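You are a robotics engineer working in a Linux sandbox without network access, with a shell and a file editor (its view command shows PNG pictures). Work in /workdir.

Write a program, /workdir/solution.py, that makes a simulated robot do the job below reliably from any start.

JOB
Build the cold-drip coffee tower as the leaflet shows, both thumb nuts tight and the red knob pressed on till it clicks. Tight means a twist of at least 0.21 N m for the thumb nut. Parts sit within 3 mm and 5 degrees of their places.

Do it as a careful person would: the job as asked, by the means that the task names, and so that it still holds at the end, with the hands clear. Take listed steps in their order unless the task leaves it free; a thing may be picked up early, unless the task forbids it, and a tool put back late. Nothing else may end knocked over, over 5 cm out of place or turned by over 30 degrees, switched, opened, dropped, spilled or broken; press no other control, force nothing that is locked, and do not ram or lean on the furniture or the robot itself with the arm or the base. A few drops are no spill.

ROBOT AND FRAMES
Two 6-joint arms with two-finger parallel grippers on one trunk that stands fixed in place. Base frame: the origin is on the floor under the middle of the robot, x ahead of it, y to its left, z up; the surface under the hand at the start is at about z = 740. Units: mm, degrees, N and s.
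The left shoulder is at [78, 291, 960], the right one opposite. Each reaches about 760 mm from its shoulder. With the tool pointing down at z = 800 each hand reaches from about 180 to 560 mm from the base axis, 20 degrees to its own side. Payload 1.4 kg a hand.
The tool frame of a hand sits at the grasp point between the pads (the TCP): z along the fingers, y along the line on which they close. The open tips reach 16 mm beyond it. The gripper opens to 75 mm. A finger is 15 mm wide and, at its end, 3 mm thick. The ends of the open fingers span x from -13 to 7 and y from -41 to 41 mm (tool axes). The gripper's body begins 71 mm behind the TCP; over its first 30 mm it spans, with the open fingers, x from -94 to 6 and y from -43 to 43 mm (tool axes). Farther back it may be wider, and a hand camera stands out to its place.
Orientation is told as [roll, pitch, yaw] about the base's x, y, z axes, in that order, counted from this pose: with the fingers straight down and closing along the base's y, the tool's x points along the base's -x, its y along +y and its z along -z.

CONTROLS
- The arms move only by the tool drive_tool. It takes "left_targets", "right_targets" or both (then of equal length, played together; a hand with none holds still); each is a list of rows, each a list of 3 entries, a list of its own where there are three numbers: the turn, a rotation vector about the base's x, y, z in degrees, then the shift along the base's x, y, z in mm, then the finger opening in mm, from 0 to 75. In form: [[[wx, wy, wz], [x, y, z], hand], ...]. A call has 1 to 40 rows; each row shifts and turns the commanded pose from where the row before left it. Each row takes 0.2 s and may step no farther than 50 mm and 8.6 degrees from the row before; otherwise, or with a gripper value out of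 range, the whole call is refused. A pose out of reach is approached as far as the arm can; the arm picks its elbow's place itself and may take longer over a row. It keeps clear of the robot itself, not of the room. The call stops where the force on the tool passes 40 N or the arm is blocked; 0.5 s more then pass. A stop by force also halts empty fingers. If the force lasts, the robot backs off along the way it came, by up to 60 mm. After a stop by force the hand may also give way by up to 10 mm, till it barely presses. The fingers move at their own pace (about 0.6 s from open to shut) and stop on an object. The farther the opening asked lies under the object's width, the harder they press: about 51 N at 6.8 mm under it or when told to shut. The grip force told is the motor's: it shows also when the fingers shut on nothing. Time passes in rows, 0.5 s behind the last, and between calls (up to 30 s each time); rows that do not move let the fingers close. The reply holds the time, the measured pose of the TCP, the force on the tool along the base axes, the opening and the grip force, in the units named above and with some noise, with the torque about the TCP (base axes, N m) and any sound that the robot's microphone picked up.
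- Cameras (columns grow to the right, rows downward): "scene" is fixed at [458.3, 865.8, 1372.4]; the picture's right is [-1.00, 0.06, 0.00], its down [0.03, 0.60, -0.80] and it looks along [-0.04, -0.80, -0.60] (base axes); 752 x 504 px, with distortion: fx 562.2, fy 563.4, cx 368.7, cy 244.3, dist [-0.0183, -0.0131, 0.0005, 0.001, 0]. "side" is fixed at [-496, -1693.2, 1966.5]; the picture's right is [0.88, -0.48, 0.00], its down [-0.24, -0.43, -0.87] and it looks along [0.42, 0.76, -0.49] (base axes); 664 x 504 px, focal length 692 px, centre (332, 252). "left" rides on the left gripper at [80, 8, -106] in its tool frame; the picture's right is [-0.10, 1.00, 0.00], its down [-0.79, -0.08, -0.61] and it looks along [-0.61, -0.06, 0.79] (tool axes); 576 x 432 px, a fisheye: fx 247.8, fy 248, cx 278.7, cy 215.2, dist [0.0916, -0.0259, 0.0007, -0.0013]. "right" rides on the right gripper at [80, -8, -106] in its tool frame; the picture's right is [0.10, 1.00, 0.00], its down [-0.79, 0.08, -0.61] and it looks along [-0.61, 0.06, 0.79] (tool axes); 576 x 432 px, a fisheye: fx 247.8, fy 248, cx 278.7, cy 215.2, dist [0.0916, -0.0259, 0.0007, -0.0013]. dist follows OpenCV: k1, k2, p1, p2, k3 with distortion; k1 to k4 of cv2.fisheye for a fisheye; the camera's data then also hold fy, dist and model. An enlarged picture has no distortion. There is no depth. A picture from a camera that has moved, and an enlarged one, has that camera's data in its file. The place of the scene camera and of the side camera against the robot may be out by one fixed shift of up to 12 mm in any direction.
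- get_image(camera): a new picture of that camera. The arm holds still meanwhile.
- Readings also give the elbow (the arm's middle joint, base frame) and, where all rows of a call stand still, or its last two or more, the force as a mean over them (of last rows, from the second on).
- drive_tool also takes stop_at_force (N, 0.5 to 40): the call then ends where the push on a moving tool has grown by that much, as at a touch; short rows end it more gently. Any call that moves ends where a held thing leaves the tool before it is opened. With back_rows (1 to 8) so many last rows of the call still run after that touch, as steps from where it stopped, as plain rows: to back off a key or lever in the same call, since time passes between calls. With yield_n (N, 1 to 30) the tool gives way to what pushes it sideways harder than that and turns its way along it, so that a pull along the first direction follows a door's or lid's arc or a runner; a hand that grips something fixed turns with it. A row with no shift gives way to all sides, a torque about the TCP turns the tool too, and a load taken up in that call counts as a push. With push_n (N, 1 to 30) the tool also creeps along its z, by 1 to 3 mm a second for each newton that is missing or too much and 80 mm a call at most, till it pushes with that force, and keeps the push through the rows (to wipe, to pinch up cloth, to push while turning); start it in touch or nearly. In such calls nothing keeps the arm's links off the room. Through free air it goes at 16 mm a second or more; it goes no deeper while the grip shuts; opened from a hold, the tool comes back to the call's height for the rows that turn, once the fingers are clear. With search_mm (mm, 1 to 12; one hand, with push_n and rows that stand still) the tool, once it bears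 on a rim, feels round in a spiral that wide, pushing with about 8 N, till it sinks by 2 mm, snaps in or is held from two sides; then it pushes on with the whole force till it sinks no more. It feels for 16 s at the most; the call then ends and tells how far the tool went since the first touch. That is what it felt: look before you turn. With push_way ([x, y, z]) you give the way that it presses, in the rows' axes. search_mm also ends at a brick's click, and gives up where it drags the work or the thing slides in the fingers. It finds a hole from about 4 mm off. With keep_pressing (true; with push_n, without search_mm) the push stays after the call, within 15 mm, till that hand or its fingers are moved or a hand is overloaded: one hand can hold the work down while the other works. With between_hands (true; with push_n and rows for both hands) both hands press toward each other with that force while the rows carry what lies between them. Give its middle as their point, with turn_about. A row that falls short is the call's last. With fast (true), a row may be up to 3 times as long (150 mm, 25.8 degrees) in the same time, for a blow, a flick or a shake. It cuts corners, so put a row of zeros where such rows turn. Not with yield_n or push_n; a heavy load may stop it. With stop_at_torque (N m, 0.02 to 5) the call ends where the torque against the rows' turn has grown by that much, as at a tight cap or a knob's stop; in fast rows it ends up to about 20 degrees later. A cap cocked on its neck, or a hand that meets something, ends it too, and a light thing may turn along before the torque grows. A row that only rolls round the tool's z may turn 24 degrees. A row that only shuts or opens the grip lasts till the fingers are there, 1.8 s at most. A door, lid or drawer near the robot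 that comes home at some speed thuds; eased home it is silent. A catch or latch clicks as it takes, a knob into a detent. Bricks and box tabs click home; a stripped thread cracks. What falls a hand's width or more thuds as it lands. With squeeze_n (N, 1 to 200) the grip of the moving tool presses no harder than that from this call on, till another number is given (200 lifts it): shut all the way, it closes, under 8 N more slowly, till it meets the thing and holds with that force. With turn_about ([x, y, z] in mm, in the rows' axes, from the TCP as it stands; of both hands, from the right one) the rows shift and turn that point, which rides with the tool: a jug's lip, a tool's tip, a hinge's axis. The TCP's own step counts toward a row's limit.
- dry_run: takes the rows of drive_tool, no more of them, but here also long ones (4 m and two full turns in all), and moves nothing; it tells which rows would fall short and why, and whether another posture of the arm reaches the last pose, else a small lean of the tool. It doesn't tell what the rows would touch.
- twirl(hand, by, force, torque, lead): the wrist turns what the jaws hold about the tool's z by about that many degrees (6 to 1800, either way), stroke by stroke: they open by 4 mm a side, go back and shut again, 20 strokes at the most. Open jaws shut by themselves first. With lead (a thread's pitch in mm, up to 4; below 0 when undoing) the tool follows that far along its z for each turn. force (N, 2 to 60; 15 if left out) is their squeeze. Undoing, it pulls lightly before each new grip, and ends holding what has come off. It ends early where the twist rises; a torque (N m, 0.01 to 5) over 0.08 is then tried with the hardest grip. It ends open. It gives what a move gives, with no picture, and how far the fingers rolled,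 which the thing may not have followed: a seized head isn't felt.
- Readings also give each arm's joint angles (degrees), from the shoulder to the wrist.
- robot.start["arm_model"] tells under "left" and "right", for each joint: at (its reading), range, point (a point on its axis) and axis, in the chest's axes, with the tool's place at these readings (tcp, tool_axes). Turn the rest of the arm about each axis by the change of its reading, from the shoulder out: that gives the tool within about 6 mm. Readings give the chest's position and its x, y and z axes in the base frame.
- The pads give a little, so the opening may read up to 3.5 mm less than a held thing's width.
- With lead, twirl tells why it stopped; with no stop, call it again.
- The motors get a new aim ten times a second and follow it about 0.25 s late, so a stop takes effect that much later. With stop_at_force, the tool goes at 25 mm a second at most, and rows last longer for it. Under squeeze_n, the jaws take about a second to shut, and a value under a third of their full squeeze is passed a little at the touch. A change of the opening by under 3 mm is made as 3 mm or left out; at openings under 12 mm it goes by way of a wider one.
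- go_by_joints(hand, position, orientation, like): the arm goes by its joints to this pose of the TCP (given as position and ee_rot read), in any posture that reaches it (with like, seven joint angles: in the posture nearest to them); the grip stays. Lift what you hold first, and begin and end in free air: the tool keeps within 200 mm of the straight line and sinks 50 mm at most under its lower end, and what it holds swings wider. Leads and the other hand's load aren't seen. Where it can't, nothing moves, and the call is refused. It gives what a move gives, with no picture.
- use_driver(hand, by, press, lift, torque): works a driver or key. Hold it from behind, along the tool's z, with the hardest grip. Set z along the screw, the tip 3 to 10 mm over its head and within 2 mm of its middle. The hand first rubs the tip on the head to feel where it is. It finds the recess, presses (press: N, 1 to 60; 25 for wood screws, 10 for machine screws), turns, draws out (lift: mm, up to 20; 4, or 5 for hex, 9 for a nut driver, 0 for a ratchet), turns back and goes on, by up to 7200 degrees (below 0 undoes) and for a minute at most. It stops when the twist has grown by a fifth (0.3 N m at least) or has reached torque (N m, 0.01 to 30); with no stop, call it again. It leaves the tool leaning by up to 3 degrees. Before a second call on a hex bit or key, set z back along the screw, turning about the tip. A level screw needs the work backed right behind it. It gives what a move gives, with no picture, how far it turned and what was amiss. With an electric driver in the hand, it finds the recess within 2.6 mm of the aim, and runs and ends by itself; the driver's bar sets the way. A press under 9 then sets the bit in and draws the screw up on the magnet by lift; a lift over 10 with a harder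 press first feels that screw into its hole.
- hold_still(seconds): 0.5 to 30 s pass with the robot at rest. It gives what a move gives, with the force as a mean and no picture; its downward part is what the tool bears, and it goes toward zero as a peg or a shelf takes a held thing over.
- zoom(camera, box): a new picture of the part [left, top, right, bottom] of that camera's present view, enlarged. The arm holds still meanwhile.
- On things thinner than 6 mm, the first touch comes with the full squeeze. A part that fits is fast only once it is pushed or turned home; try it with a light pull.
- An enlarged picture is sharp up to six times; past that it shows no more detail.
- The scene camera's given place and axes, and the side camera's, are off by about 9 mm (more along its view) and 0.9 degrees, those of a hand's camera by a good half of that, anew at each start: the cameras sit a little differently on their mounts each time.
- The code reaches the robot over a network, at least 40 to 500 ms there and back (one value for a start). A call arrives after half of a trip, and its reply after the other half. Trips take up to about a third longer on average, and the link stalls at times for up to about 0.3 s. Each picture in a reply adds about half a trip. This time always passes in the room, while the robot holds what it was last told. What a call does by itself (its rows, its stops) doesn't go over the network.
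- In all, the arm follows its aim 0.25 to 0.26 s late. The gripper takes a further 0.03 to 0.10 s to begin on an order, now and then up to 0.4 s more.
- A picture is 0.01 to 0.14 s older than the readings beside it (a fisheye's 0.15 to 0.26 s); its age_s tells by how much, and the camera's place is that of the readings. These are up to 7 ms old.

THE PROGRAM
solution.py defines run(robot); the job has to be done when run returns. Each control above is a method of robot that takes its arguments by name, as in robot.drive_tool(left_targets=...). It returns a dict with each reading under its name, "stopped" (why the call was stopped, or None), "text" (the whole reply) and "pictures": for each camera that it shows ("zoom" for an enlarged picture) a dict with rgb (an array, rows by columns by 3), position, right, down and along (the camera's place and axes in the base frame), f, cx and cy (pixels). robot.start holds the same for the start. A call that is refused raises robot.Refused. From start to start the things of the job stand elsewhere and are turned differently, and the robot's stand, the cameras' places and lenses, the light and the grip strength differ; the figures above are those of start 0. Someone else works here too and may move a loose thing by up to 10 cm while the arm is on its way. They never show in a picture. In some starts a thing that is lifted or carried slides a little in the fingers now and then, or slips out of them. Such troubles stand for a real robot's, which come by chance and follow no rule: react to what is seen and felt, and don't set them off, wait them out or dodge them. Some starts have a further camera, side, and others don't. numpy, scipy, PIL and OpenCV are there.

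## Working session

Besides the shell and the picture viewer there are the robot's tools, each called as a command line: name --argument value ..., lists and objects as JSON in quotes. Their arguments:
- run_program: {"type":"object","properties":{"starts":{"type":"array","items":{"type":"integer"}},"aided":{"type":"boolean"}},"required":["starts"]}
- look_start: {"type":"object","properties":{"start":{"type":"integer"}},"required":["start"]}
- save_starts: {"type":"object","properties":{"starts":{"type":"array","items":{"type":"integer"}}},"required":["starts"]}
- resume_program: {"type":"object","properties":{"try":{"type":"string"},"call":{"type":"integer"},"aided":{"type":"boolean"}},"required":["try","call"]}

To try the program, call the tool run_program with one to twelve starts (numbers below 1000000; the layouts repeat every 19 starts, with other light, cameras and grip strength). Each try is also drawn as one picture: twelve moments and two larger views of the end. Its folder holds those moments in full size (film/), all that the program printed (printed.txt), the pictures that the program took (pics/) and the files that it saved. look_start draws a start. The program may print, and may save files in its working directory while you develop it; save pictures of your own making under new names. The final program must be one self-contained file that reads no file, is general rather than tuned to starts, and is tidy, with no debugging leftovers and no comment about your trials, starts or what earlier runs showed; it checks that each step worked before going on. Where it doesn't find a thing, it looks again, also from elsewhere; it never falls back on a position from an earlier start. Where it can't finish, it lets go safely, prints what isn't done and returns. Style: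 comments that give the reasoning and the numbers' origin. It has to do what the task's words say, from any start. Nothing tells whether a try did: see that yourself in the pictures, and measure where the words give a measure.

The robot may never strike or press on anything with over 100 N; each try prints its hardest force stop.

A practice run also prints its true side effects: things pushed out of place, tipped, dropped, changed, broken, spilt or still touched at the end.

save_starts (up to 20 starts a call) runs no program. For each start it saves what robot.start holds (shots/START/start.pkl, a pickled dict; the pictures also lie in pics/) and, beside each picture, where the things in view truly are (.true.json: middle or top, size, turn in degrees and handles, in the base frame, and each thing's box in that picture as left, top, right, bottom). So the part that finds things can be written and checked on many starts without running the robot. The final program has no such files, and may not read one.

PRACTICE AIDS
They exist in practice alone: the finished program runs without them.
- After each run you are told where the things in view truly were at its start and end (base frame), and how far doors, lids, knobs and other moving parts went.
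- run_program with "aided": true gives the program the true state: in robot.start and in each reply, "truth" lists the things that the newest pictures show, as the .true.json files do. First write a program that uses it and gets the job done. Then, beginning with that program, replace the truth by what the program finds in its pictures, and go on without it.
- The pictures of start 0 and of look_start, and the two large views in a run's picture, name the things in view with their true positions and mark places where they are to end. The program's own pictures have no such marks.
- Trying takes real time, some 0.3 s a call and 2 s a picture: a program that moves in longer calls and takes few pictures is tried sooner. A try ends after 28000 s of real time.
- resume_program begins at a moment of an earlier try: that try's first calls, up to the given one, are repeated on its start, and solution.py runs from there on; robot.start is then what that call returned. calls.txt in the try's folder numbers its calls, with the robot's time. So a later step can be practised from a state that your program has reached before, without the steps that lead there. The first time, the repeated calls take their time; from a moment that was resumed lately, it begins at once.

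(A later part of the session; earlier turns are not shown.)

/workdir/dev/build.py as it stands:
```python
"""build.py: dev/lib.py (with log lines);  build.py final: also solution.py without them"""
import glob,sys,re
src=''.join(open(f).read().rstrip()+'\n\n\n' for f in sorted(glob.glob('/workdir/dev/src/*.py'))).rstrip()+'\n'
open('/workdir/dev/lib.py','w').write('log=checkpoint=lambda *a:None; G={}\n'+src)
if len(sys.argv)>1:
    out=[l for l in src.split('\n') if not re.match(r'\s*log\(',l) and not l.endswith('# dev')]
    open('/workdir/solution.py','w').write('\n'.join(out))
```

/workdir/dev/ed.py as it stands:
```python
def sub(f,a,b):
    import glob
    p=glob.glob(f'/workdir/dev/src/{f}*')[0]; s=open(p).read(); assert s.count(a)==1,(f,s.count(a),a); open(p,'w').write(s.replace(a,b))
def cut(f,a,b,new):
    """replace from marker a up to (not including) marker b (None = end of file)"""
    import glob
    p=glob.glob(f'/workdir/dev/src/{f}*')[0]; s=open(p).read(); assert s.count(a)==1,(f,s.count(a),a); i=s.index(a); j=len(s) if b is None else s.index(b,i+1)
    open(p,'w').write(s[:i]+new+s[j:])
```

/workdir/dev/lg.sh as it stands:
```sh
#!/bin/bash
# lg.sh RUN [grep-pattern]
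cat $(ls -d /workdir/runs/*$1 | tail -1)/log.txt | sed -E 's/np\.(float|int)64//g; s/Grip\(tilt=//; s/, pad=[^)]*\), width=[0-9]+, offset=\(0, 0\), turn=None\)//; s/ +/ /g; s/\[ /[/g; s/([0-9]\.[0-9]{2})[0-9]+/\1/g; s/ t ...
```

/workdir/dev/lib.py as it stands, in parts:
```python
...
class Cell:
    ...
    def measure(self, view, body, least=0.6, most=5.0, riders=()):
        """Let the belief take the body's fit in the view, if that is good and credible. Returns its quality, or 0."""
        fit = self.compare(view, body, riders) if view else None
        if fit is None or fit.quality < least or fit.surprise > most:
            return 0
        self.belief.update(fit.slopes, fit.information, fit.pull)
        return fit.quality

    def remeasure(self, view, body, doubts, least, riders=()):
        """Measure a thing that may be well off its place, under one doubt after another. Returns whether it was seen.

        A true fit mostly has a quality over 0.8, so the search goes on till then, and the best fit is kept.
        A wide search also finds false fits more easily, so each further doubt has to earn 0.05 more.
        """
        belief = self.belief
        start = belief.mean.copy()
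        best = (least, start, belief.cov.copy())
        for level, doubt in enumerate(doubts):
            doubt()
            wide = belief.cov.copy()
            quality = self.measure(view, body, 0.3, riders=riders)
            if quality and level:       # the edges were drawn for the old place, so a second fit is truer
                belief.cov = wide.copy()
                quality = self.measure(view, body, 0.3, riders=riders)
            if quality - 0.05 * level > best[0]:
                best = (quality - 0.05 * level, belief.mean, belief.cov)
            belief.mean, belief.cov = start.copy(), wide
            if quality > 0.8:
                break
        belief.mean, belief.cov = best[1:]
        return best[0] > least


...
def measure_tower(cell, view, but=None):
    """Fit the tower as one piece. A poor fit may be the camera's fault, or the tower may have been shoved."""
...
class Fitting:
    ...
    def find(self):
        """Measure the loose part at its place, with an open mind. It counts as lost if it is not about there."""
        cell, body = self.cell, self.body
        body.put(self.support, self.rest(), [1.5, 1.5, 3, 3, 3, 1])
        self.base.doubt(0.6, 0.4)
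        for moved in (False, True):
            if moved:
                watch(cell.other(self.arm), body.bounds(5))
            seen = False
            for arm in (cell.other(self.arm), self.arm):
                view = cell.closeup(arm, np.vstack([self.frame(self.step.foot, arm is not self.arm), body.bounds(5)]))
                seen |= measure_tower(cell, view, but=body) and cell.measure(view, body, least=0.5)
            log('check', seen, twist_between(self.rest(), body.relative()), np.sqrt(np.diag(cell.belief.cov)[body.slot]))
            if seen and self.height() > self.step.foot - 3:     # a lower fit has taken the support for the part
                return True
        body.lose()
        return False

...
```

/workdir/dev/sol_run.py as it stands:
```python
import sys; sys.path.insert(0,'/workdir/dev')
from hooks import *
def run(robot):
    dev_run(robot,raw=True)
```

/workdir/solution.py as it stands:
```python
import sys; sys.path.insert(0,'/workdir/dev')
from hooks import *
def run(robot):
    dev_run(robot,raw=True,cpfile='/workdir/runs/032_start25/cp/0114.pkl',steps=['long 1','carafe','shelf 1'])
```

```bash
cd /workdir; python3 - <<'E'
import sys; sys.path.insert(0,'/workdir/dev')
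from ed import *
sub('80','''                seen |= measure_tower(cell, view, but=body) and cell.measure(view, body, least=0.5)
''','''                seen |= measure_tower(cell, view, but=body) and cell.measure(view, body, least=0.5) > 0
''')
E
python3 dev/build.py; grep -n "measure(" dev/src/*.py | cut -c1-150; W=110 dev/lg.sh 036_start25 | grep -E "inspect|down|lowering|seated|TROUBLE| v " | tail -42
```

```text
dev/src/60_room.py:241:    def measure(self, view, body, least=0.6, most=5.0, riders=()):
dev/src/60_room.py:249:    def remeasure(self, view, body, doubts, least, riders=()):
dev/src/60_room.py:261:            quality = self.measure(view, body, 0.3, riders=riders)
dev/src/60_room.py:264:                quality = self.measure(view, body, 0.3, riders=riders)
dev/src/65_survey.py:17:    return cell.measure(view, arm.fingers, least=0.7)
dev/src/65_survey.py:58:            cell.measure(views[index], base, least=0.7)
dev/src/65_survey.py:148:                cell.measure(view, body, least=0.65, most=4)
dev/src/72_looking.py:64:    return arm.cell.remeasure(arm.cell.closeup(arm, body.bounds(15)), body, doubts, 0.55)
dev/src/72_looking.py:70:    return body.parent.cell.remeasure(view, body, doubts, 0.42)
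dev/src/72_looking.py:167:    seen = best > 0 and all(cell.measure(view, body, least=0.55) for view in views)
dev/src/75_hands.py:210:        cell.measure(cell.closeup(arm, carry(arm.pose(), ring(40, 0))), base)
dev/src/80_tower.py:13:    return cell.remeasure(view, base, [functools.partial(who.doubt, mm, mm / 2) for who, mm in shifts], 0.5, parts)
dev/src/80_tower.py:66:                    self.cell.measure(view, self.support, most=4)
dev/src/80_tower.py:187:                seen |= measure_tower(cell, view, but=body) and cell.measure(view, body, least=0.5) > 0
dev/src/80_tower.py:273:                cell.measure(view, self.body, least=0.5)
[143 r143] v 61 L base ok q0.74 s0.1 n38 d[-1.4 -0.4 -0.1] [0. -0. 0.2]
[143 r143] v 61 L long 1 ok q0.97 s0.6 n130 d[0. -0. -0.2] [0. -0. 0.]
[143 r143] inspect [0.19 -0.82 -3. ] lean 2.8 yaw -47.3
[145 r146] v 62 R base ok q0.93 s0.7 n258 d[-0.3 0.3 0.2] [-0. -0. -0.]
[145 r146] v 62 R long 1 ok q1.00 s0.6 n124 d[-0.4 0.1 -0.3] [-0.1 0. 0. ]
[146 r147] v 63 L base ok q0.82 s1.1 n48 d[-0.6 -0.2 0.4] [-0. 0.1 0. ]
[146 r147] v 63 L long 1 ok q0.97 s1.0 n126 d[-0. -0.1 -0.3] [0. -0. 0.]
[146 r147] inspect [-0.44 -0.17 6.1 ] lean 1.6 yaw -47.3
[149 r150] v 64 R base ok q0.93 s0.5 n258 d[-0.3 0. 0.1] [-0. -0. -0.1]
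[149 r150] v 64 R long 1 ok q0.98 s0.5 n129 d[-0.2 -0.4 -0.3] [-0.1 0. 0. ]
[150 r151] v 65 L base ok q0.74 s1.6 n43 d[0.8 -0.5 -0. ] [0. 0. 0.1]
[150 r151] v 65 L base ok q0.68 s0.7 n43 d[5.6 2.1 -2.8] [0.3 -0.7 0.2]
[150 r151] v 65 L base ok q0.64 s0.8 n42 d[6. 3.4 -4.2] [0.5 -0.8 0. ]
[150 r151] v 65 L base ok q0.67 s0.6 n43 d[4.6 2.8 -3. ] [0.5 -0.4 0.3]
[150 r151] v 65 L base ok q0.67 s0.8 n42 d[6.4 2.9 -4.1] [0.4 -0.9 -0.1]
[150 r151] v 65 L base ok q0.76 s2.6 n43 d[13.4 -3.3 -6.5] [-0.9 -2.4 -1. ]
[150 r151] v 65 L base ok q0.45 s0.7 n30 d[-1.1 2.2 -3.4] [0.6 -0.4 0.6]
[150 r151] v 65 L long 1 ok q0.98 s0.7 n128 d[0. 0.2 -0.2] [0.1 -0. 0. ]
[150 r151] inspect [-0.07 -0.23 4.89] lean 0.3 yaw -47.1
[154 r155] down [-0.64 -0.85 -5.48] [-0.97 0.8 -1.02]
[155 r156] v 66 R base ok q0.92 s0.5 n259 d[-0. 0.2 0.2] [-0. -0. -0.]
[155 r156] v 66 R long 1 ok q0.97 s1.0 n134 d[-0.4 0. 0.5] [0.1 -0. 0.1]
[156 r157] v 67 L base ok q0.82 s1.0 n39 d[-0.6 0.3 0.1] [0. 0. -0.1]
[156 r157] v 67 L long 1 ok q0.98 s0.8 n130 d[0. 0.2 -0.2] [0.1 -0. 0. ]
[156 r157] inspect [0.48 -0.65 -4.15] lean 1.0 yaw -47.0
[157 r159] lowering [0.07 0.8 204.11] [-0.26 1.24 -0.94] [-0.12 -0.23 0.74]
[158 r160] lowering [0.3 0.2 189.06] [0.08 0.6 -1.17] [0.09 0.25 0.43]
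[159 r162] lowering [-0.02 -0.13 173.56] [-0.07 0.16 -1.79] [-1.58 2.28 2.26]
[160 r164] lowering [0.25 -1.27 159.84] [0.07 -0.28 -0.72] [-1.78 2.33 2.29]
[161 r166] lowering [0.15 -1.73 146.22] [-0.08 -0.62 0.55] [-1.94 1.71 2.21]
[162 r167] lowering [0.22 -1.48 131.19] [-0.24 -0.06 0.42] [0.05 -0.48 0.29]
[163 r169] lowering [-0.06 -1.61 117.3 ] [-0.4 -0.3 1.49] [0.33 -0.37 0.78]
[164 r170] lowering [-0.27 -1.77 103.08] [-0.45 -0.74 2.26] [0.09 -0.54 0.43]
[165 r172] lowering [0.1 -1.6 87.49] [-0.21 -0.18 1.63] [0.52 -0.42 0.59]
[166 r173] lowering [-0.05 -1.14 71.1 ] [-0.06 -0.12 0.3 ] [0.05 -0.33 1.01]
[167 r175] lowering [-0.76 -1.48 55.02] [-0.52 -0.76 -0.73] [0.32 -0.29 0.76]
[168 r176] lowering [-1.19 -1.89 39.35] [-0.88 -1.3 -1.36] [-0.24 -0.08 0.82]
[169 r178] lowering [-0.71 -1.35 24.92] [-0.33 -0.74 -0.78] [0.1 -0.43 0.12]
[170 r179] lowering [-0.84 -1.48 20.33] [-0.35 -1.05 -0.36] [0.09 -0.62 0.6 ]
[171 r180] seated [-0.76 -1.41 -1.84] [-0.7, 0.2, -0.2]
[174 r184] v 68 R base ok q0.92 s4.5 n691 d[-1.8 2. -0.1] [0. 0. 1.9]
[174 r184] v 68 R long 1 ok q0.98 s1.4 n144 d[1.3 -1. -2.6] [0.4 0.5 -0. ]
```

```bash
cd /workdir; python3 - <<'E'
import sys; sys.path.insert(0,'/workdir/dev')
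from ed import *
sub('60','mostly has a quality over 0.8,','mostly has a quality over 0.75,')
sub('60','if quality > 0.8:','if quality > 0.75:')
E
python3 dev/build.py; cp dev/sol_run.py solution.py; sed -n '/def tight/,/def let_go/p' dev/src/80_tower.py; du -sh runs; df -h /workdir | tail -1
```

```text
    def tight(self):
        """One reading of the twist scatters by 0.03 N m, so the two highest count."""
        return np.mean(sorted(self.twists)[-2:]) >= self.TIGHT

    def stroke(self, squeeze, step, patience):
        """Grip and turn by steps, till the twist has been up for so many of them. Returns whether it was."""
        arm, end, twists = self.arm, 0, [0]
        arm.jaws(0, squeeze_n=squeeze)
        if not arm.holds():
            arm.jaws(38)
            self.body.lose()
            raise Trouble("the nut is not on its rod")
        # A twist that falls again means that the pads slip or the tower spins.
        while end < self.span and sum(twist > 0.1 for twist in twists) < patience and twists[-1] > max(twists) - 0.1:
            # For a second after a turn, the wrist's own friction still shows in the twist.
            last, end = end, min(end + step, self.span)
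            if not self.sweep(last, end, *((2.5, 8) if squeeze == HARDEST else (1, 3))):
                break
            twists.append(arm.twist - np.median(self.drag))
            if twists[-1] < 0.1:
                self.drag.append(arm.twist)
            elif squeeze == HARDEST:
                self.twists.append(twists[-1])
                if self.tight():
                    break
        self.go_back(end, end)
        return max(twists) > 0.1

    def seat(self):
        """Run the nut down and tighten it. On the shelf, its twist grows by 0.017 N m per degree."""
        self.arm.nudge((0, 0, min(self.START - 1 - self.height(), 0)), self.foot(), stop_at_force=6)
        self.post(ROD_TOP, [self.hand(self.first - turn, self.START) for turn in np.linspace(0, self.span, 6)])
        self.go_back(self.first - self.heading, 0)
        while self.turned < 1.6 * self.FREE:
            # Pads that slip on a seated nut soon walk off it, so the steps are short where it may be home.
            near = self.turned + self.span > self.FREE or self.height() - self.span * self.LEAD < self.step.foot + 1
            if self.stroke(SQUEEZE, 20 if near else self.span, 1) and near:
                break
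        for _ in range(5):
            self.stroke(HARDEST, 4, 6)
            log('twist', np.round(sorted(self.twists)[-3:], 2), self.body.relative()[2, 3])
            if self.tight() and self.height() < self.step.foot + 2:
                return
        raise Trouble("the nut does not come tight")

    def let_go(self):
17G	runs
/dev/vda        252G   18G   64G  22% /
```

run_program --starts '[27,31,3,4,5,13,14,15,16,17]' --aided true

```text
start 27: the program ran to its end; ended at 5349 s after 1729 calls; force stops 0; side effects: none; picture: runs/037_start27/film.png
truly, at the start (base frame, mm): dripper base middle [307.0, -105.0, 852.0], turned -3.0 degrees; long spacer middle [553.0, 189.0, 800.0], turned -75.0 degrees; short spacer middle [578.0, 93.0, 785.0], turned -75.0 degrees; walnut shelf middle [383.0, 245.0, 746.0], turned 105.0 degrees; long spacer middle [566.0, 141.0, 800.0], turned -75.0 degrees; short spacer middle [591.0, 44.0, 785.0], turned -75.0 degrees; walnut shelf middle [277.0, 180.0, 746.0], turned -81.0 degrees; coffee carafe middle [480.0, -401.0, 777.0], turned -71.0 degrees; filter cup middle [345.0, -239.0, 773.0], turned 84.0 degrees; mesh filter middle [466.0, -8.0, 754.0], turned 154.0 degrees; shower disc middle [456.0, -308.0, 748.0], turned -94.0 degrees; seat collar middle [351.0, -334.0, 748.0], turned -138.0 degrees; water reservoir middle [460.0, -169.0, 779.0], turned -44.0 degrees; valve rod middle [604.0, -4.0, 799.0], turned -75.0 degrees; reservoir lid middle [337.0, 42.0, 748.0], turned -145.0 degrees; thumb nut middle [192.0, 188.0, 747.0], turned -165.0 degrees
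truly, at the end (base frame, mm): dripper base middle [290.0, -7.0, 852.0], turned -86.0 degrees; long spacer middle [293.0, -69.0, 808.0], turned -129.0 degrees; short spacer middle [578.0, 92.0, 785.0], turned -75.0 degrees; walnut shelf middle [383.0, 245.0, 746.0], turned 105.0 degrees; long spacer middle [286.0, 55.0, 808.0], turned -46.0 degrees; short spacer middle [591.0, 44.0, 785.0], turned -75.0 degrees; walnut shelf middle [277.0, 180.0, 746.0], turned -81.0 degrees; coffee carafe middle [524.0, -389.0, 782.0], turned -64.0 degrees; filter cup middle [345.0, -239.0, 773.0], turned 84.0 degrees; mesh filter middle [466.0, -8.0, 754.0], turned 154.0 degrees; shower disc middle [456.0, -308.0, 748.0], turned -94.0 degrees; seat collar middle [351.0, -334.0, 748.0], turned -138.0 degrees; water reservoir middle [510.0, -88.0, 779.0], turned -42.0 degrees; valve rod middle [604.0, -4.0, 799.0], turned -75.0 degrees; reservoir lid middle [411.0, 75.0, 748.0], turned -130.0 degrees; thumb nut middle [192.0, 188.0, 747.0], turned -165.0 degrees
Stopped: the carafe is not to be found. Not done: carafe, shelf 1, cup, mesh, short 2, short 1, disc, shelf 2, collar, nut 1, nut 2, reservoir, valve, lid, knob.

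start 31: the program ran to its end; ended at 2251 s after 1370 calls; force stops 0; side effects: none; picture: runs/037_start31/film.png
truly, at the start (base frame, mm): dripper base middle [580.0, -5.0, 852.0], turned -175.0 degrees; long spacer middle [542.0, 353.0, 800.0], turned -84.0 degrees; short spacer middle [553.0, 253.0, 785.0], turned -84.0 degrees; walnut shelf middle [447.0, 229.0, 746.0], turned -90.0 degrees; long spacer middle [547.0, 303.0, 800.0], turned -84.0 degrees; short spacer middle [558.0, 203.0, 785.0], turned -84.0 degrees; walnut shelf middle [344.0, 163.0, 746.0], turned 83.0 degrees; coffee carafe middle [507.0, -116.0, 777.0], turned 13.0 degrees; filter cup middle [388.0, -147.0, 773.0], turned 153.0 degrees; mesh filter middle [331.0, -441.0, 754.0], turned -19.0 degrees; shower disc middle [312.0, -49.0, 748.0], turned -161.0 degrees; seat collar middle [422.0, -246.0, 748.0], turned 74.0 degrees; water reservoir middle [314.0, -259.0, 779.0], turned -163.0 degrees; valve rod middle [563.0, 154.0, 799.0], turned -84.0 degrees; reservoir lid middle [401.0, 18.0, 748.0], turned -67.0 degrees; thumb nut middle [310.0, 327.0, 747.0], turned -176.0 degrees
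truly, at the end (base frame, mm): dripper base middle [317.0, 5.0, 852.0], turned -104.0 degrees; long spacer middle [301.0, -55.0, 808.0], turned -152.0 degrees; short spacer middle [332.0, 65.0, 905.0], turned -137.0 degrees; walnut shelf middle [316.0, 5.0, 946.0], turned -104.0 degrees; long spacer middle [332.0, 65.0, 808.0], turned 178.0 degrees; short spacer middle [301.0, -56.0, 905.0], turned -137.0 degrees; walnut shelf middle [317.0, 5.0, 864.0], turned 76.0 degrees; coffee carafe middle [317.0, 5.0, 795.0], turned -10.0 degrees; filter cup middle [316.0, 6.0, 877.0], turned -156.0 degrees; mesh filter middle [316.0, 7.0, 887.0], turned 78.0 degrees; shower disc middle [316.0, 6.0, 911.0], turned -141.0 degrees; seat collar middle [316.0, 5.0, 953.0], turned 112.0 degrees; water reservoir middle [316.0, 6.0, 977.0], turned -146.0 degrees; valve rod middle [317.0, 6.0, 991.0], turned -111.0 degrees; reservoir lid middle [317.0, 7.0, 1017.0], turned -51.0 degrees; thumb nut middle [332.0, 65.0, 959.0], turned -164.0 degrees

start 3: the program ran to its end; ended at 2875 s after 1930 calls; force stops 0; side effects: none; picture: runs/037_start3/film.png
truly, at the start (base frame, mm): dripper base middle [457.0, -13.0, 852.0], turned -141.0 degrees; long spacer middle [539.0, 344.0, 800.0], turned -85.0 degrees; short spacer middle [548.0, 244.0, 785.0], turned -85.0 degrees; walnut shelf middle [429.0, 205.0, 746.0], turned -89.0 degrees; long spacer middle [543.0, 294.0, 800.0], turned -85.0 degrees; short spacer middle [553.0, 194.0, 785.0], turned -85.0 degrees; walnut shelf middle [329.0, 180.0, 746.0], turned -78.0 degrees; coffee carafe middle [661.0, -37.0, 777.0], turned 98.0 degrees; filter cup middle [286.0, -162.0, 773.0], turned 16.0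 degrees; mesh filter middle [410.0, -328.0, 754.0], turned 124.0 degrees; shower disc middle [446.0, -227.0, 748.0], turned -89.0 degrees; seat collar middle [497.0, -477.0, 748.0], turned 137.0 degrees; water reservoir middle [505.0, -371.0, 779.0], turned -70.0 degrees; valve rod middle [557.0, 144.0, 799.0], turned -85.0 degrees; reservoir lid middle [336.0, -427.0, 748.0], turned -134.0 degrees; thumb nut middle [283.0, 19.0, 747.0], turned -13.0 degrees
truly, at the end (base frame, mm): dripper base middle [298.0, 3.0, 852.0], turned -94.0 degrees; long spacer middle [294.0, -59.0, 808.0], turned -150.0 degrees; short spacer middle [303.0, 65.0, 905.0], turned -135.0 degrees; walnut shelf middle [298.0, 3.0, 946.0], turned -94.0 degrees; long spacer middle [303.0, 65.0, 808.0], turned -160.0 degrees; short spacer middle [293.0, -59.0, 905.0], turned -135.0 degrees; walnut shelf middle [298.0, 3.0, 864.0], turned -94.0 degrees; coffee carafe middle [298.0, 2.0, 795.0], turned 123.0 degrees; filter cup middle [298.0, 4.0, 877.0], turned 26.0 degrees; mesh filter middle [297.0, 5.0, 887.0], turned 179.0 degrees; shower disc middle [297.0, 4.0, 911.0], turned -49.0 degrees; seat collar middle [298.0, 4.0, 953.0], turned -155.0 degrees; water reservoir middle [297.0, 3.0, 977.0], turned -12.0 degrees; valve rod middle [298.0, 4.0, 991.0], turned -127.0 degrees; reservoir lid middle [298.0, 5.0, 1017.0], turned -42.0 degrees; thumb nut middle [303.0, 65.0, 959.0], turned 56.0 degrees

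start 4: the program ran to its end; ended at 1957 s after 1178 calls; force stops 0; side effects: none; picture: runs/037_start4/film.png
truly, at the start (base frame, mm): dripper base middle [358.0, 4.0, 852.0], turned 1.0 degrees; long spacer middle [566.0, 247.0, 800.0], turned -95.0 degrees; short spacer middle [557.0, 148.0, 785.0], turned -95.0 degrees; walnut shelf middle [467.0, 232.0, 746.0], turned -86.0 degrees; long spacer middle [562.0, 197.0, 800.0], turned -95.0 degrees; short spacer middle [553.0, 98.0, 785.0], turned -95.0 degrees; walnut shelf middle [378.0, 160.0, 746.0], turned -92.0 degrees; coffee carafe middle [525.0, -50.0, 777.0], turned 125.0 degrees; filter cup middle [527.0, -322.0, 773.0], turned -176.0 degrees; mesh filter middle [506.0, -208.0, 754.0], turned -150.0 degrees; shower disc middle [273.0, -304.0, 748.0], turned 152.0 degrees; seat collar middle [379.0, -455.0, 748.0], turned 61.0 degrees; water reservoir middle [430.0, -342.0, 779.0], turned 136.0 degrees; valve rod middle [548.0, 48.0, 799.0], turned -95.0 degrees; reservoir lid middle [316.0, -105.0, 748.0], turned -98.0 degrees; thumb nut middle [243.0, 326.0, 747.0], turned 110.0 degrees
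truly, at the end (base frame, mm): dripper base middle [304.0, 4.0, 852.0], turned 76.0 degrees; long spacer middle [289.0, -56.0, 808.0], turned -163.0 degrees; short spacer middle [319.0, 64.0, 905.0], turned -133.0 degrees; walnut shelf middle [304.0, 3.0, 864.0], turned -104.0 degrees; long spacer middle [319.0, 64.0, 808.0], turned -89.0 degrees; short spacer middle [289.0, -57.0, 905.0], turned -146.0 degrees; walnut shelf middle [304.0, 4.0, 946.0], turned -104.0 degrees; coffee carafe middle [303.0, 4.0, 795.0], turned 86.0 degrees; filter cup middle [303.0, 4.0, 877.0], turned -110.0 degrees; mesh filter middle [303.0, 5.0, 887.0], turned -130.0 degrees; shower disc middle [303.0, 5.0, 911.0], turned -98.0 degrees; seat collar middle [304.0, 5.0, 953.0], turned 154.0 degrees; water reservoir middle [304.0, 5.0, 977.0], turned -163.0 degrees; valve rod middle [305.0, 5.0, 991.0], turned -105.0 degrees; reservoir lid middle [305.0, 6.0, 1017.0], turned -99.0 degrees; thumb nut middle [289.0, -57.0, 959.0], turned 93.0 degrees

start 5: the program ran to its end; ended at 2728 s after 1513 calls; force stops 0; side effects: none; picture: runs/037_start5/film.png
truly, at the start (base frame, mm): dripper base middle [289.0, 97.0, 852.0], turned 11.0 degrees; long spacer middle [496.0, 446.0, 800.0], turned -90.0 degrees; short spacer middle [497.0, 346.0, 785.0], turned -90.0 degrees; walnut shelf middle [365.0, 295.0, 746.0], turned 77.0 degrees; long spacer middle [496.0, 396.0, 800.0], turned -90.0 degrees; short spacer middle [497.0, 296.0, 785.0], turned -90.0 degrees; walnut shelf middle [221.0, 375.0, 746.0], turned -98.0 degrees; coffee carafe middle [513.0, 155.0, 777.0], turned -93.0 degrees; filter cup middle [452.0, 39.0, 773.0], turned -12.0 degrees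; mesh filter middle [502.0, -146.0, 754.0], turned -83.0 degrees; shower disc middle [376.0, -167.0, 748.0], turned 131.0 degrees; seat collar middle [241.0, -203.0, 748.0], turned 4.0 degrees; water reservoir middle [497.0, -336.0, 779.0], turned -177.0 degrees; valve rod middle [497.0, 246.0, 799.0], turned -90.0 degrees; reservoir lid middle [238.0, 235.0, 748.0], turned 13.0 degrees; thumb nut middle [586.0, 175.0, 747.0], turned 147.0 degrees
truly, at the end (base frame, mm): dripper base middle [286.0, -5.0, 852.0], turned 97.0 degrees; long spacer middle [293.0, -67.0, 808.0], turned -171.0 degrees; short spacer middle [292.0, -67.0, 905.0], turned -151.0 degrees; walnut shelf middle [285.0, -6.0, 864.0], turned -83.0 degrees; long spacer middle [278.0, 56.0, 808.0], turned 164.0 degrees; short spacer middle [278.0, 56.0, 905.0], turned -136.0 degrees; walnut shelf middle [285.0, -6.0, 946.0], turned -84.0 degrees; coffee carafe middle [285.0, -6.0, 795.0], turned -80.0 degrees; filter cup middle [284.0, -5.0, 877.0], turned -59.0 degrees; mesh filter middle [284.0, -4.0, 887.0], turned -39.0 degrees; shower disc middle [284.0, -5.0, 911.0], turned 159.0 degrees; seat collar middle [286.0, -6.0, 953.0], turned -82.0 degrees; water reservoir middle [286.0, -5.0, 977.0], turned -117.0 degrees; valve rod middle [287.0, -5.0, 991.0], turned -144.0 degrees; reservoir lid middle [287.0, -4.0, 1017.0], turned 72.0 degrees; thumb nut middle [293.0, -67.0, 959.0], turned 132.0 degrees

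start 13: the program ran to its end; ended at 2719 s after 1378 calls; force stops 0; side effects: none; picture: runs/037_start13/film.png
truly, at the start (base frame, mm): dripper base middle [527.0, 103.0, 852.0], turned 21.0 degrees; long spacer middle [495.0, 426.0, 800.0], turned -83.0 degrees; short spacer middle [508.0, 327.0, 785.0], turned -83.0 degrees; walnut shelf middle [695.0, 197.0, 746.0], turned -84.0 degrees; long spacer middle [501.0, 377.0, 800.0], turned -83.0 degrees; short spacer middle [514.0, 277.0, 785.0], turned -83.0 degrees; walnut shelf middle [297.0, 287.0, 746.0], turned -100.0 degrees; coffee carafe middle [291.0, 48.0, 777.0], turned -54.0 degrees; filter cup middle [511.0, -83.0, 773.0], turned 129.0 degrees; mesh filter middle [395.0, -39.0, 754.0], turned -158.0 degrees; shower disc middle [370.0, -126.0, 748.0], turned 113.0 degrees; seat collar middle [443.0, -247.0, 748.0], turned 1.0 degrees; water reservoir middle [333.0, -377.0, 779.0], turned -178.0 degrees; valve rod middle [520.0, 228.0, 799.0], turned -83.0 degrees; reservoir lid middle [329.0, 139.0, 748.0], turned -159.0 degrees; thumb nut middle [377.0, 397.0, 747.0], turned 85.0 degrees
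truly, at the end (base frame, mm): dripper base middle [305.0, 5.0, 852.0], turned 75.0 degrees; long spacer middle [321.0, 64.0, 808.0], turned 176.0 degrees; short spacer middle [289.0, -55.0, 905.0], turned 53.0 degrees; walnut shelf middle [305.0, 5.0, 946.0], turned -105.0 degrees; long spacer middle [288.0, -55.0, 808.0], turned 176.0 degrees; short spacer middle [321.0, 64.0, 905.0], turned -143.0 degrees; walnut shelf middle [305.0, 4.0, 864.0], turned 75.0 degrees; coffee carafe middle [305.0, 4.0, 795.0], turned -24.0 degrees; filter cup middle [304.0, 4.0, 877.0], turned 176.0 degrees; mesh filter middle [304.0, 4.0, 887.0], turned -156.0 degrees; shower disc middle [304.0, 5.0, 911.0], turned 39.0 degrees; seat collar middle [305.0, 5.0, 953.0], turned 32.0 degrees; water reservoir middle [305.0, 6.0, 977.0], turned -103.0 degrees; valve rod middle [305.0, 5.0, 991.0], turned -109.0 degrees; reservoir lid middle [305.0, 6.0, 1017.0], turned -174.0 degrees; thumb nut middle [321.0, 65.0, 959.0], turned 85.0 degrees

start 14: the program ran to its end; ended at 2739 s after 1938 calls; force stops 0; side effects: none; picture: runs/037_start14/film.png
truly, at the start (base frame, mm): dripper base middle [290.0, 71.0, 852.0], turned -172.0 degrees; long spacer middle [570.0, 347.0, 800.0], turned -107.0 degrees; short spacer middle [541.0, 251.0, 785.0], turned -107.0 degrees; walnut shelf middle [391.0, 236.0, 746.0], turned -85.0 degrees; long spacer middle [555.0, 299.0, 800.0], turned -107.0 degrees; short spacer middle [526.0, 203.0, 785.0], turned -107.0 degrees; walnut shelf middle [286.0, 290.0, 746.0], turned 95.0 degrees; coffee carafe middle [390.0, -118.0, 777.0], turned 20.0 degrees; filter cup middle [451.0, 51.0, 773.0], turned -86.0 degrees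; mesh filter middle [530.0, 69.0, 754.0], turned -5.0 degrees; shower disc middle [217.0, -229.0, 748.0], turned 105.0 degrees; seat collar middle [399.0, -206.0, 748.0], turned -23.0 degrees; water reservoir middle [459.0, -376.0, 779.0], turned -27.0 degrees; valve rod middle [511.0, 156.0, 799.0], turned -107.0 degrees; reservoir lid middle [253.0, -64.0, 748.0], turned 53.0 degrees; thumb nut middle [437.0, 361.0, 747.0], turned 4.0 degrees
truly, at the end (base frame, mm): dripper base middle [285.0, -7.0, 852.0], turned -89.0 degrees; long spacer middle [287.0, -69.0, 808.0], turned -172.0 degrees; short spacer middle [541.0, 251.0, 785.0], turned -107.0 degrees; walnut shelf middle [396.0, 196.0, 746.0], turned 60.0 degrees; long spacer middle [284.0, 55.0, 808.0], turned 160.0 degrees; short spacer middle [526.0, 203.0, 785.0], turned -107.0 degrees; walnut shelf middle [296.0, 239.0, 746.0], turned -120.0 degrees; coffee carafe middle [284.0, -7.0, 795.0], turned -12.0 degrees; filter cup middle [451.0, 51.0, 773.0], turned -86.0 degrees; mesh filter middle [530.0, 69.0, 754.0], turned -5.0 degrees; shower disc middle [217.0, -229.0, 748.0], turned 105.0 degrees; seat collar middle [399.0, -206.0, 748.0], turned -23.0 degrees; water reservoir middle [459.0, -376.0, 779.0], turned -27.0 degrees; valve rod middle [511.0, 156.0, 799.0], turned -107.0 degrees; reservoir lid middle [443.0, -43.0, 748.0], turned 7.0 degrees; thumb nut middle [437.0, 361.0, 747.0], turned 4.0 degrees
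Stopped: the shelf does not go in. Not done: shelf 1, cup, mesh, short 2, short 1, disc, shelf 2, collar, nut 1, nut 2, reservoir, valve, lid, knob.

start 15: the program ran to its end; ended at 401 s after 269 calls; force stops 0; side effects: none; picture: runs/037_start15/film.png
truly, at the start (base frame, mm): dripper base middle [365.0, 100.0, 852.0], turned -98.0 degrees; long spacer middle [492.0, 425.0, 800.0], turned -90.0 degrees; short spacer middle [492.0, 325.0, 785.0], turned -90.0 degrees; walnut shelf middle [327.0, 282.0, 746.0], turned 148.0 degrees; long spacer middle [492.0, 375.0, 800.0], turned -90.0 degrees; short spacer middle [492.0, 275.0, 785.0], turned -90.0 degrees; walnut shelf middle [647.0, 215.0, 746.0], turned -69.0 degrees; coffee carafe middle [211.0, -25.0, 777.0], turned 166.0 degrees; filter cup middle [306.0, -63.0, 773.0], turned 146.0 degrees; mesh filter middle [496.0, 133.0, 754.0], turned 102.0 degrees; shower disc middle [367.0, -160.0, 748.0], turned 0.0 degrees; seat collar middle [418.0, -257.0, 748.0], turned -78.0 degrees; water reservoir middle [441.0, -72.0, 779.0], turned -15.0 degrees; valve rod middle [492.0, 225.0, 799.0], turned -90.0 degrees; reservoir lid middle [285.0, -310.0, 748.0], turned 64.0 degrees; thumb nut middle [232.0, 57.0, 747.0], turned 166.0 degrees
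truly, at the end (base frame, mm): dripper base middle [264.0, -2.0, 852.0], turned -90.0 degrees; long spacer middle [492.0, 425.0, 800.0], turned -90.0 degrees; short spacer middle [492.0, 325.0, 785.0], turned -90.0 degrees; walnut shelf middle [327.0, 282.0, 746.0], turned 148.0 degrees; long spacer middle [492.0, 375.0, 800.0], turned -90.0 degrees; short spacer middle [492.0, 275.0, 785.0], turned -90.0 degrees; walnut shelf middle [647.0, 215.0, 746.0], turned -69.0 degrees; coffee carafe middle [476.0, -163.0, 777.0], turned -179.0 degrees; filter cup middle [480.0, 34.0, 773.0], turned 176.0 degrees; mesh filter middle [496.0, 133.0, 754.0], turned 102.0 degrees; shower disc middle [367.0, -160.0, 748.0], turned 0.0 degrees; seat collar middle [418.0, -257.0, 748.0], turned -78.0 degrees; water reservoir middle [441.0, -72.0, 779.0], turned -15.0 degrees; valve rod middle [492.0, 225.0, 799.0], turned -90.0 degrees; reservoir lid middle [285.0, -310.0, 748.0], turned 64.0 degrees; thumb nut middle [456.0, 97.0, 747.0], turned -29.0 degrees
Stopped: the base is not at its site. Not done: long 2, long 1, carafe, shelf 1, cup, mesh, short 2, short 1, disc, shelf 2, collar, nut 1, nut 2, reservoir, valve, lid, knob.

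start 16: the program ran to its end; ended at 2137 s after 1140 calls; force stops 0; side effects: none; picture: runs/037_start16/film.png
truly, at the start (base frame, mm): dripper base middle [431.0, 72.0, 852.0], turned -96.0 degrees; long spacer middle [517.0, 417.0, 800.0], turned -66.0 degrees; short spacer middle [558.0, 326.0, 785.0], turned -66.0 degrees; walnut shelf middle [597.0, 123.0, 746.0], turned 17.0 degrees; long spacer middle [537.0, 372.0, 800.0], turned -66.0 degrees; short spacer middle [578.0, 280.0, 785.0], turned -66.0 degrees; walnut shelf middle [272.0, 126.0, 746.0], turned 103.0 degrees; coffee carafe middle [393.0, -346.0, 777.0], turned 177.0 degrees; filter cup middle [499.0, -260.0, 773.0], turned 134.0 degrees; mesh filter middle [431.0, -60.0, 754.0], turned -84.0 degrees; shower disc middle [507.0, -142.0, 748.0], turned 176.0 degrees; seat collar middle [405.0, -161.0, 748.0], turned -138.0 degrees; water reservoir middle [485.0, -383.0, 779.0], turned -142.0 degrees; valve rod middle [599.0, 235.0, 799.0], turned -66.0 degrees; reservoir lid middle [275.0, -46.0, 748.0], turned 64.0 degrees; thumb nut middle [323.0, 298.0, 747.0], turned -28.0 degrees
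truly, at the end (base frame, mm): dripper base middle [308.0, 11.0, 852.0], turned -106.0 degrees; long spacer middle [325.0, 71.0, 808.0], turned 179.0 degrees; short spacer middle [326.0, 71.0, 905.0], turned -129.0 degrees; walnut shelf middle [308.0, 12.0, 946.0], turned -106.0 degrees; long spacer middle [291.0, -48.0, 808.0], turned -159.0 degrees; short spacer middle [291.0, -48.0, 905.0], turned -146.0 degrees; walnut shelf middle [308.0, 12.0, 864.0], turned 74.0 degrees; coffee carafe middle [307.0, 12.0, 795.0], turned 157.0 degrees; filter cup middle [307.0, 12.0, 877.0], turned -155.0 degrees; mesh filter middle [307.0, 13.0, 887.0], turned -73.0 degrees; shower disc middle [307.0, 13.0, 911.0], turned -159.0 degrees; seat collar middle [309.0, 12.0, 953.0], turned -113.0 degrees; water reservoir middle [310.0, 13.0, 977.0], turned -82.0 degrees; valve rod middle [310.0, 13.0, 991.0], turned -125.0 degrees; reservoir lid middle [310.0, 13.0, 1017.0], turned 18.0 degrees; thumb nut middle [326.0, 71.0, 959.0], turned -29.0 degrees

start 17: the program ran to its end; ended at 2307 s after 1341 calls; force stops 0; side effects: none; picture: runs/037_start17/film.png
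truly, at the start (base frame, mm): dripper base middle [437.0, -130.0, 852.0], turned -90.0 degrees; long spacer middle [544.0, 189.0, 800.0], turned -72.0 degrees; short spacer middle [574.0, 94.0, 785.0], turned -72.0 degrees; walnut shelf middle [424.0, 92.0, 746.0], turned -93.0 degrees; long spacer middle [559.0, 141.0, 800.0], turned -72.0 degrees; short spacer middle [590.0, 46.0, 785.0], turned -72.0 degrees; walnut shelf middle [295.0, 130.0, 746.0], turned 112.0 degrees; coffee carafe middle [535.0, -364.0, 777.0], turned -19.0 degrees; filter cup middle [543.0, -183.0, 773.0], turned -26.0 degrees; mesh filter middle [629.0, -76.0, 754.0], turned 5.0 degrees; shower disc middle [453.0, -419.0, 748.0], turned -98.0 degrees; seat collar middle [435.0, -531.0, 748.0], turned 101.0 degrees; water reservoir middle [336.0, -253.0, 779.0], turned 1.0 degrees; valve rod middle [605.0, -1.0, 799.0], turned -72.0 degrees; reservoir lid middle [332.0, -377.0, 748.0], turned 24.0 degrees; thumb nut middle [288.0, -98.0, 747.0], turned 127.0 degrees
truly, at the end (base frame, mm): dripper base middle [288.0, 4.0, 852.0], turned -96.0 degrees; long spacer middle [282.0, -58.0, 808.0], turned -73.0 degrees; short spacer middle [295.0, 65.0, 905.0], turned -90.0 degrees; walnut shelf middle [288.0, 4.0, 864.0], turned -97.0 degrees; long spacer middle [296.0, 65.0, 808.0], turned -53.0 degrees; short spacer middle [281.0, -58.0, 905.0], turned -102.0 degrees; walnut shelf middle [288.0, 4.0, 946.0], turned 84.0 degrees; coffee carafe middle [289.0, 4.0, 795.0], turned -7.0 degrees; filter cup middle [287.0, 4.0, 877.0], turned 45.0 degrees; mesh filter middle [287.0, 3.0, 887.0], turned 34.0 degrees; shower disc middle [287.0, 4.0, 911.0], turned -42.0 degrees; seat collar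 middle [289.0, 4.0, 953.0], turned 173.0 degrees; water reservoir middle [289.0, 5.0, 977.0], turned 19.0 degrees; valve rod middle [289.0, 5.0, 991.0], turned -98.0 degrees; reservoir lid middle [289.0, 4.0, 1017.0], turned 113.0 degrees; thumb nut middle [282.0, -58.0, 959.0], turned -4.0 degrees
```

```bash
cd /workdir; wc -l dev/src/*.py; ls runs | tail -20
```

```text
    19 dev/src/00_head.py
   186 dev/src/10_geometry.py
   182 dev/src/20_shapes.py
   191 dev/src/30_chain.py
   174 dev/src/40_vision.py
   164 dev/src/45_search.py
   148 dev/src/50_arm.py
   280 dev/src/60_room.py
   165 dev/src/65_survey.py
   286 dev/src/70_plan.py
   198 dev/src/72_looking.py
   234 dev/src/75_hands.py
   477 dev/src/80_tower.py
  2704 total
032_start25
032_start26
032_start27
032_start28
032_start29
032_start30
032_start31
033_start25
034_start28
036_start25
037_start13
037_start14
037_start15
037_start16
037_start17
037_start27
037_start3
037_start31
037_start4
037_start5
```

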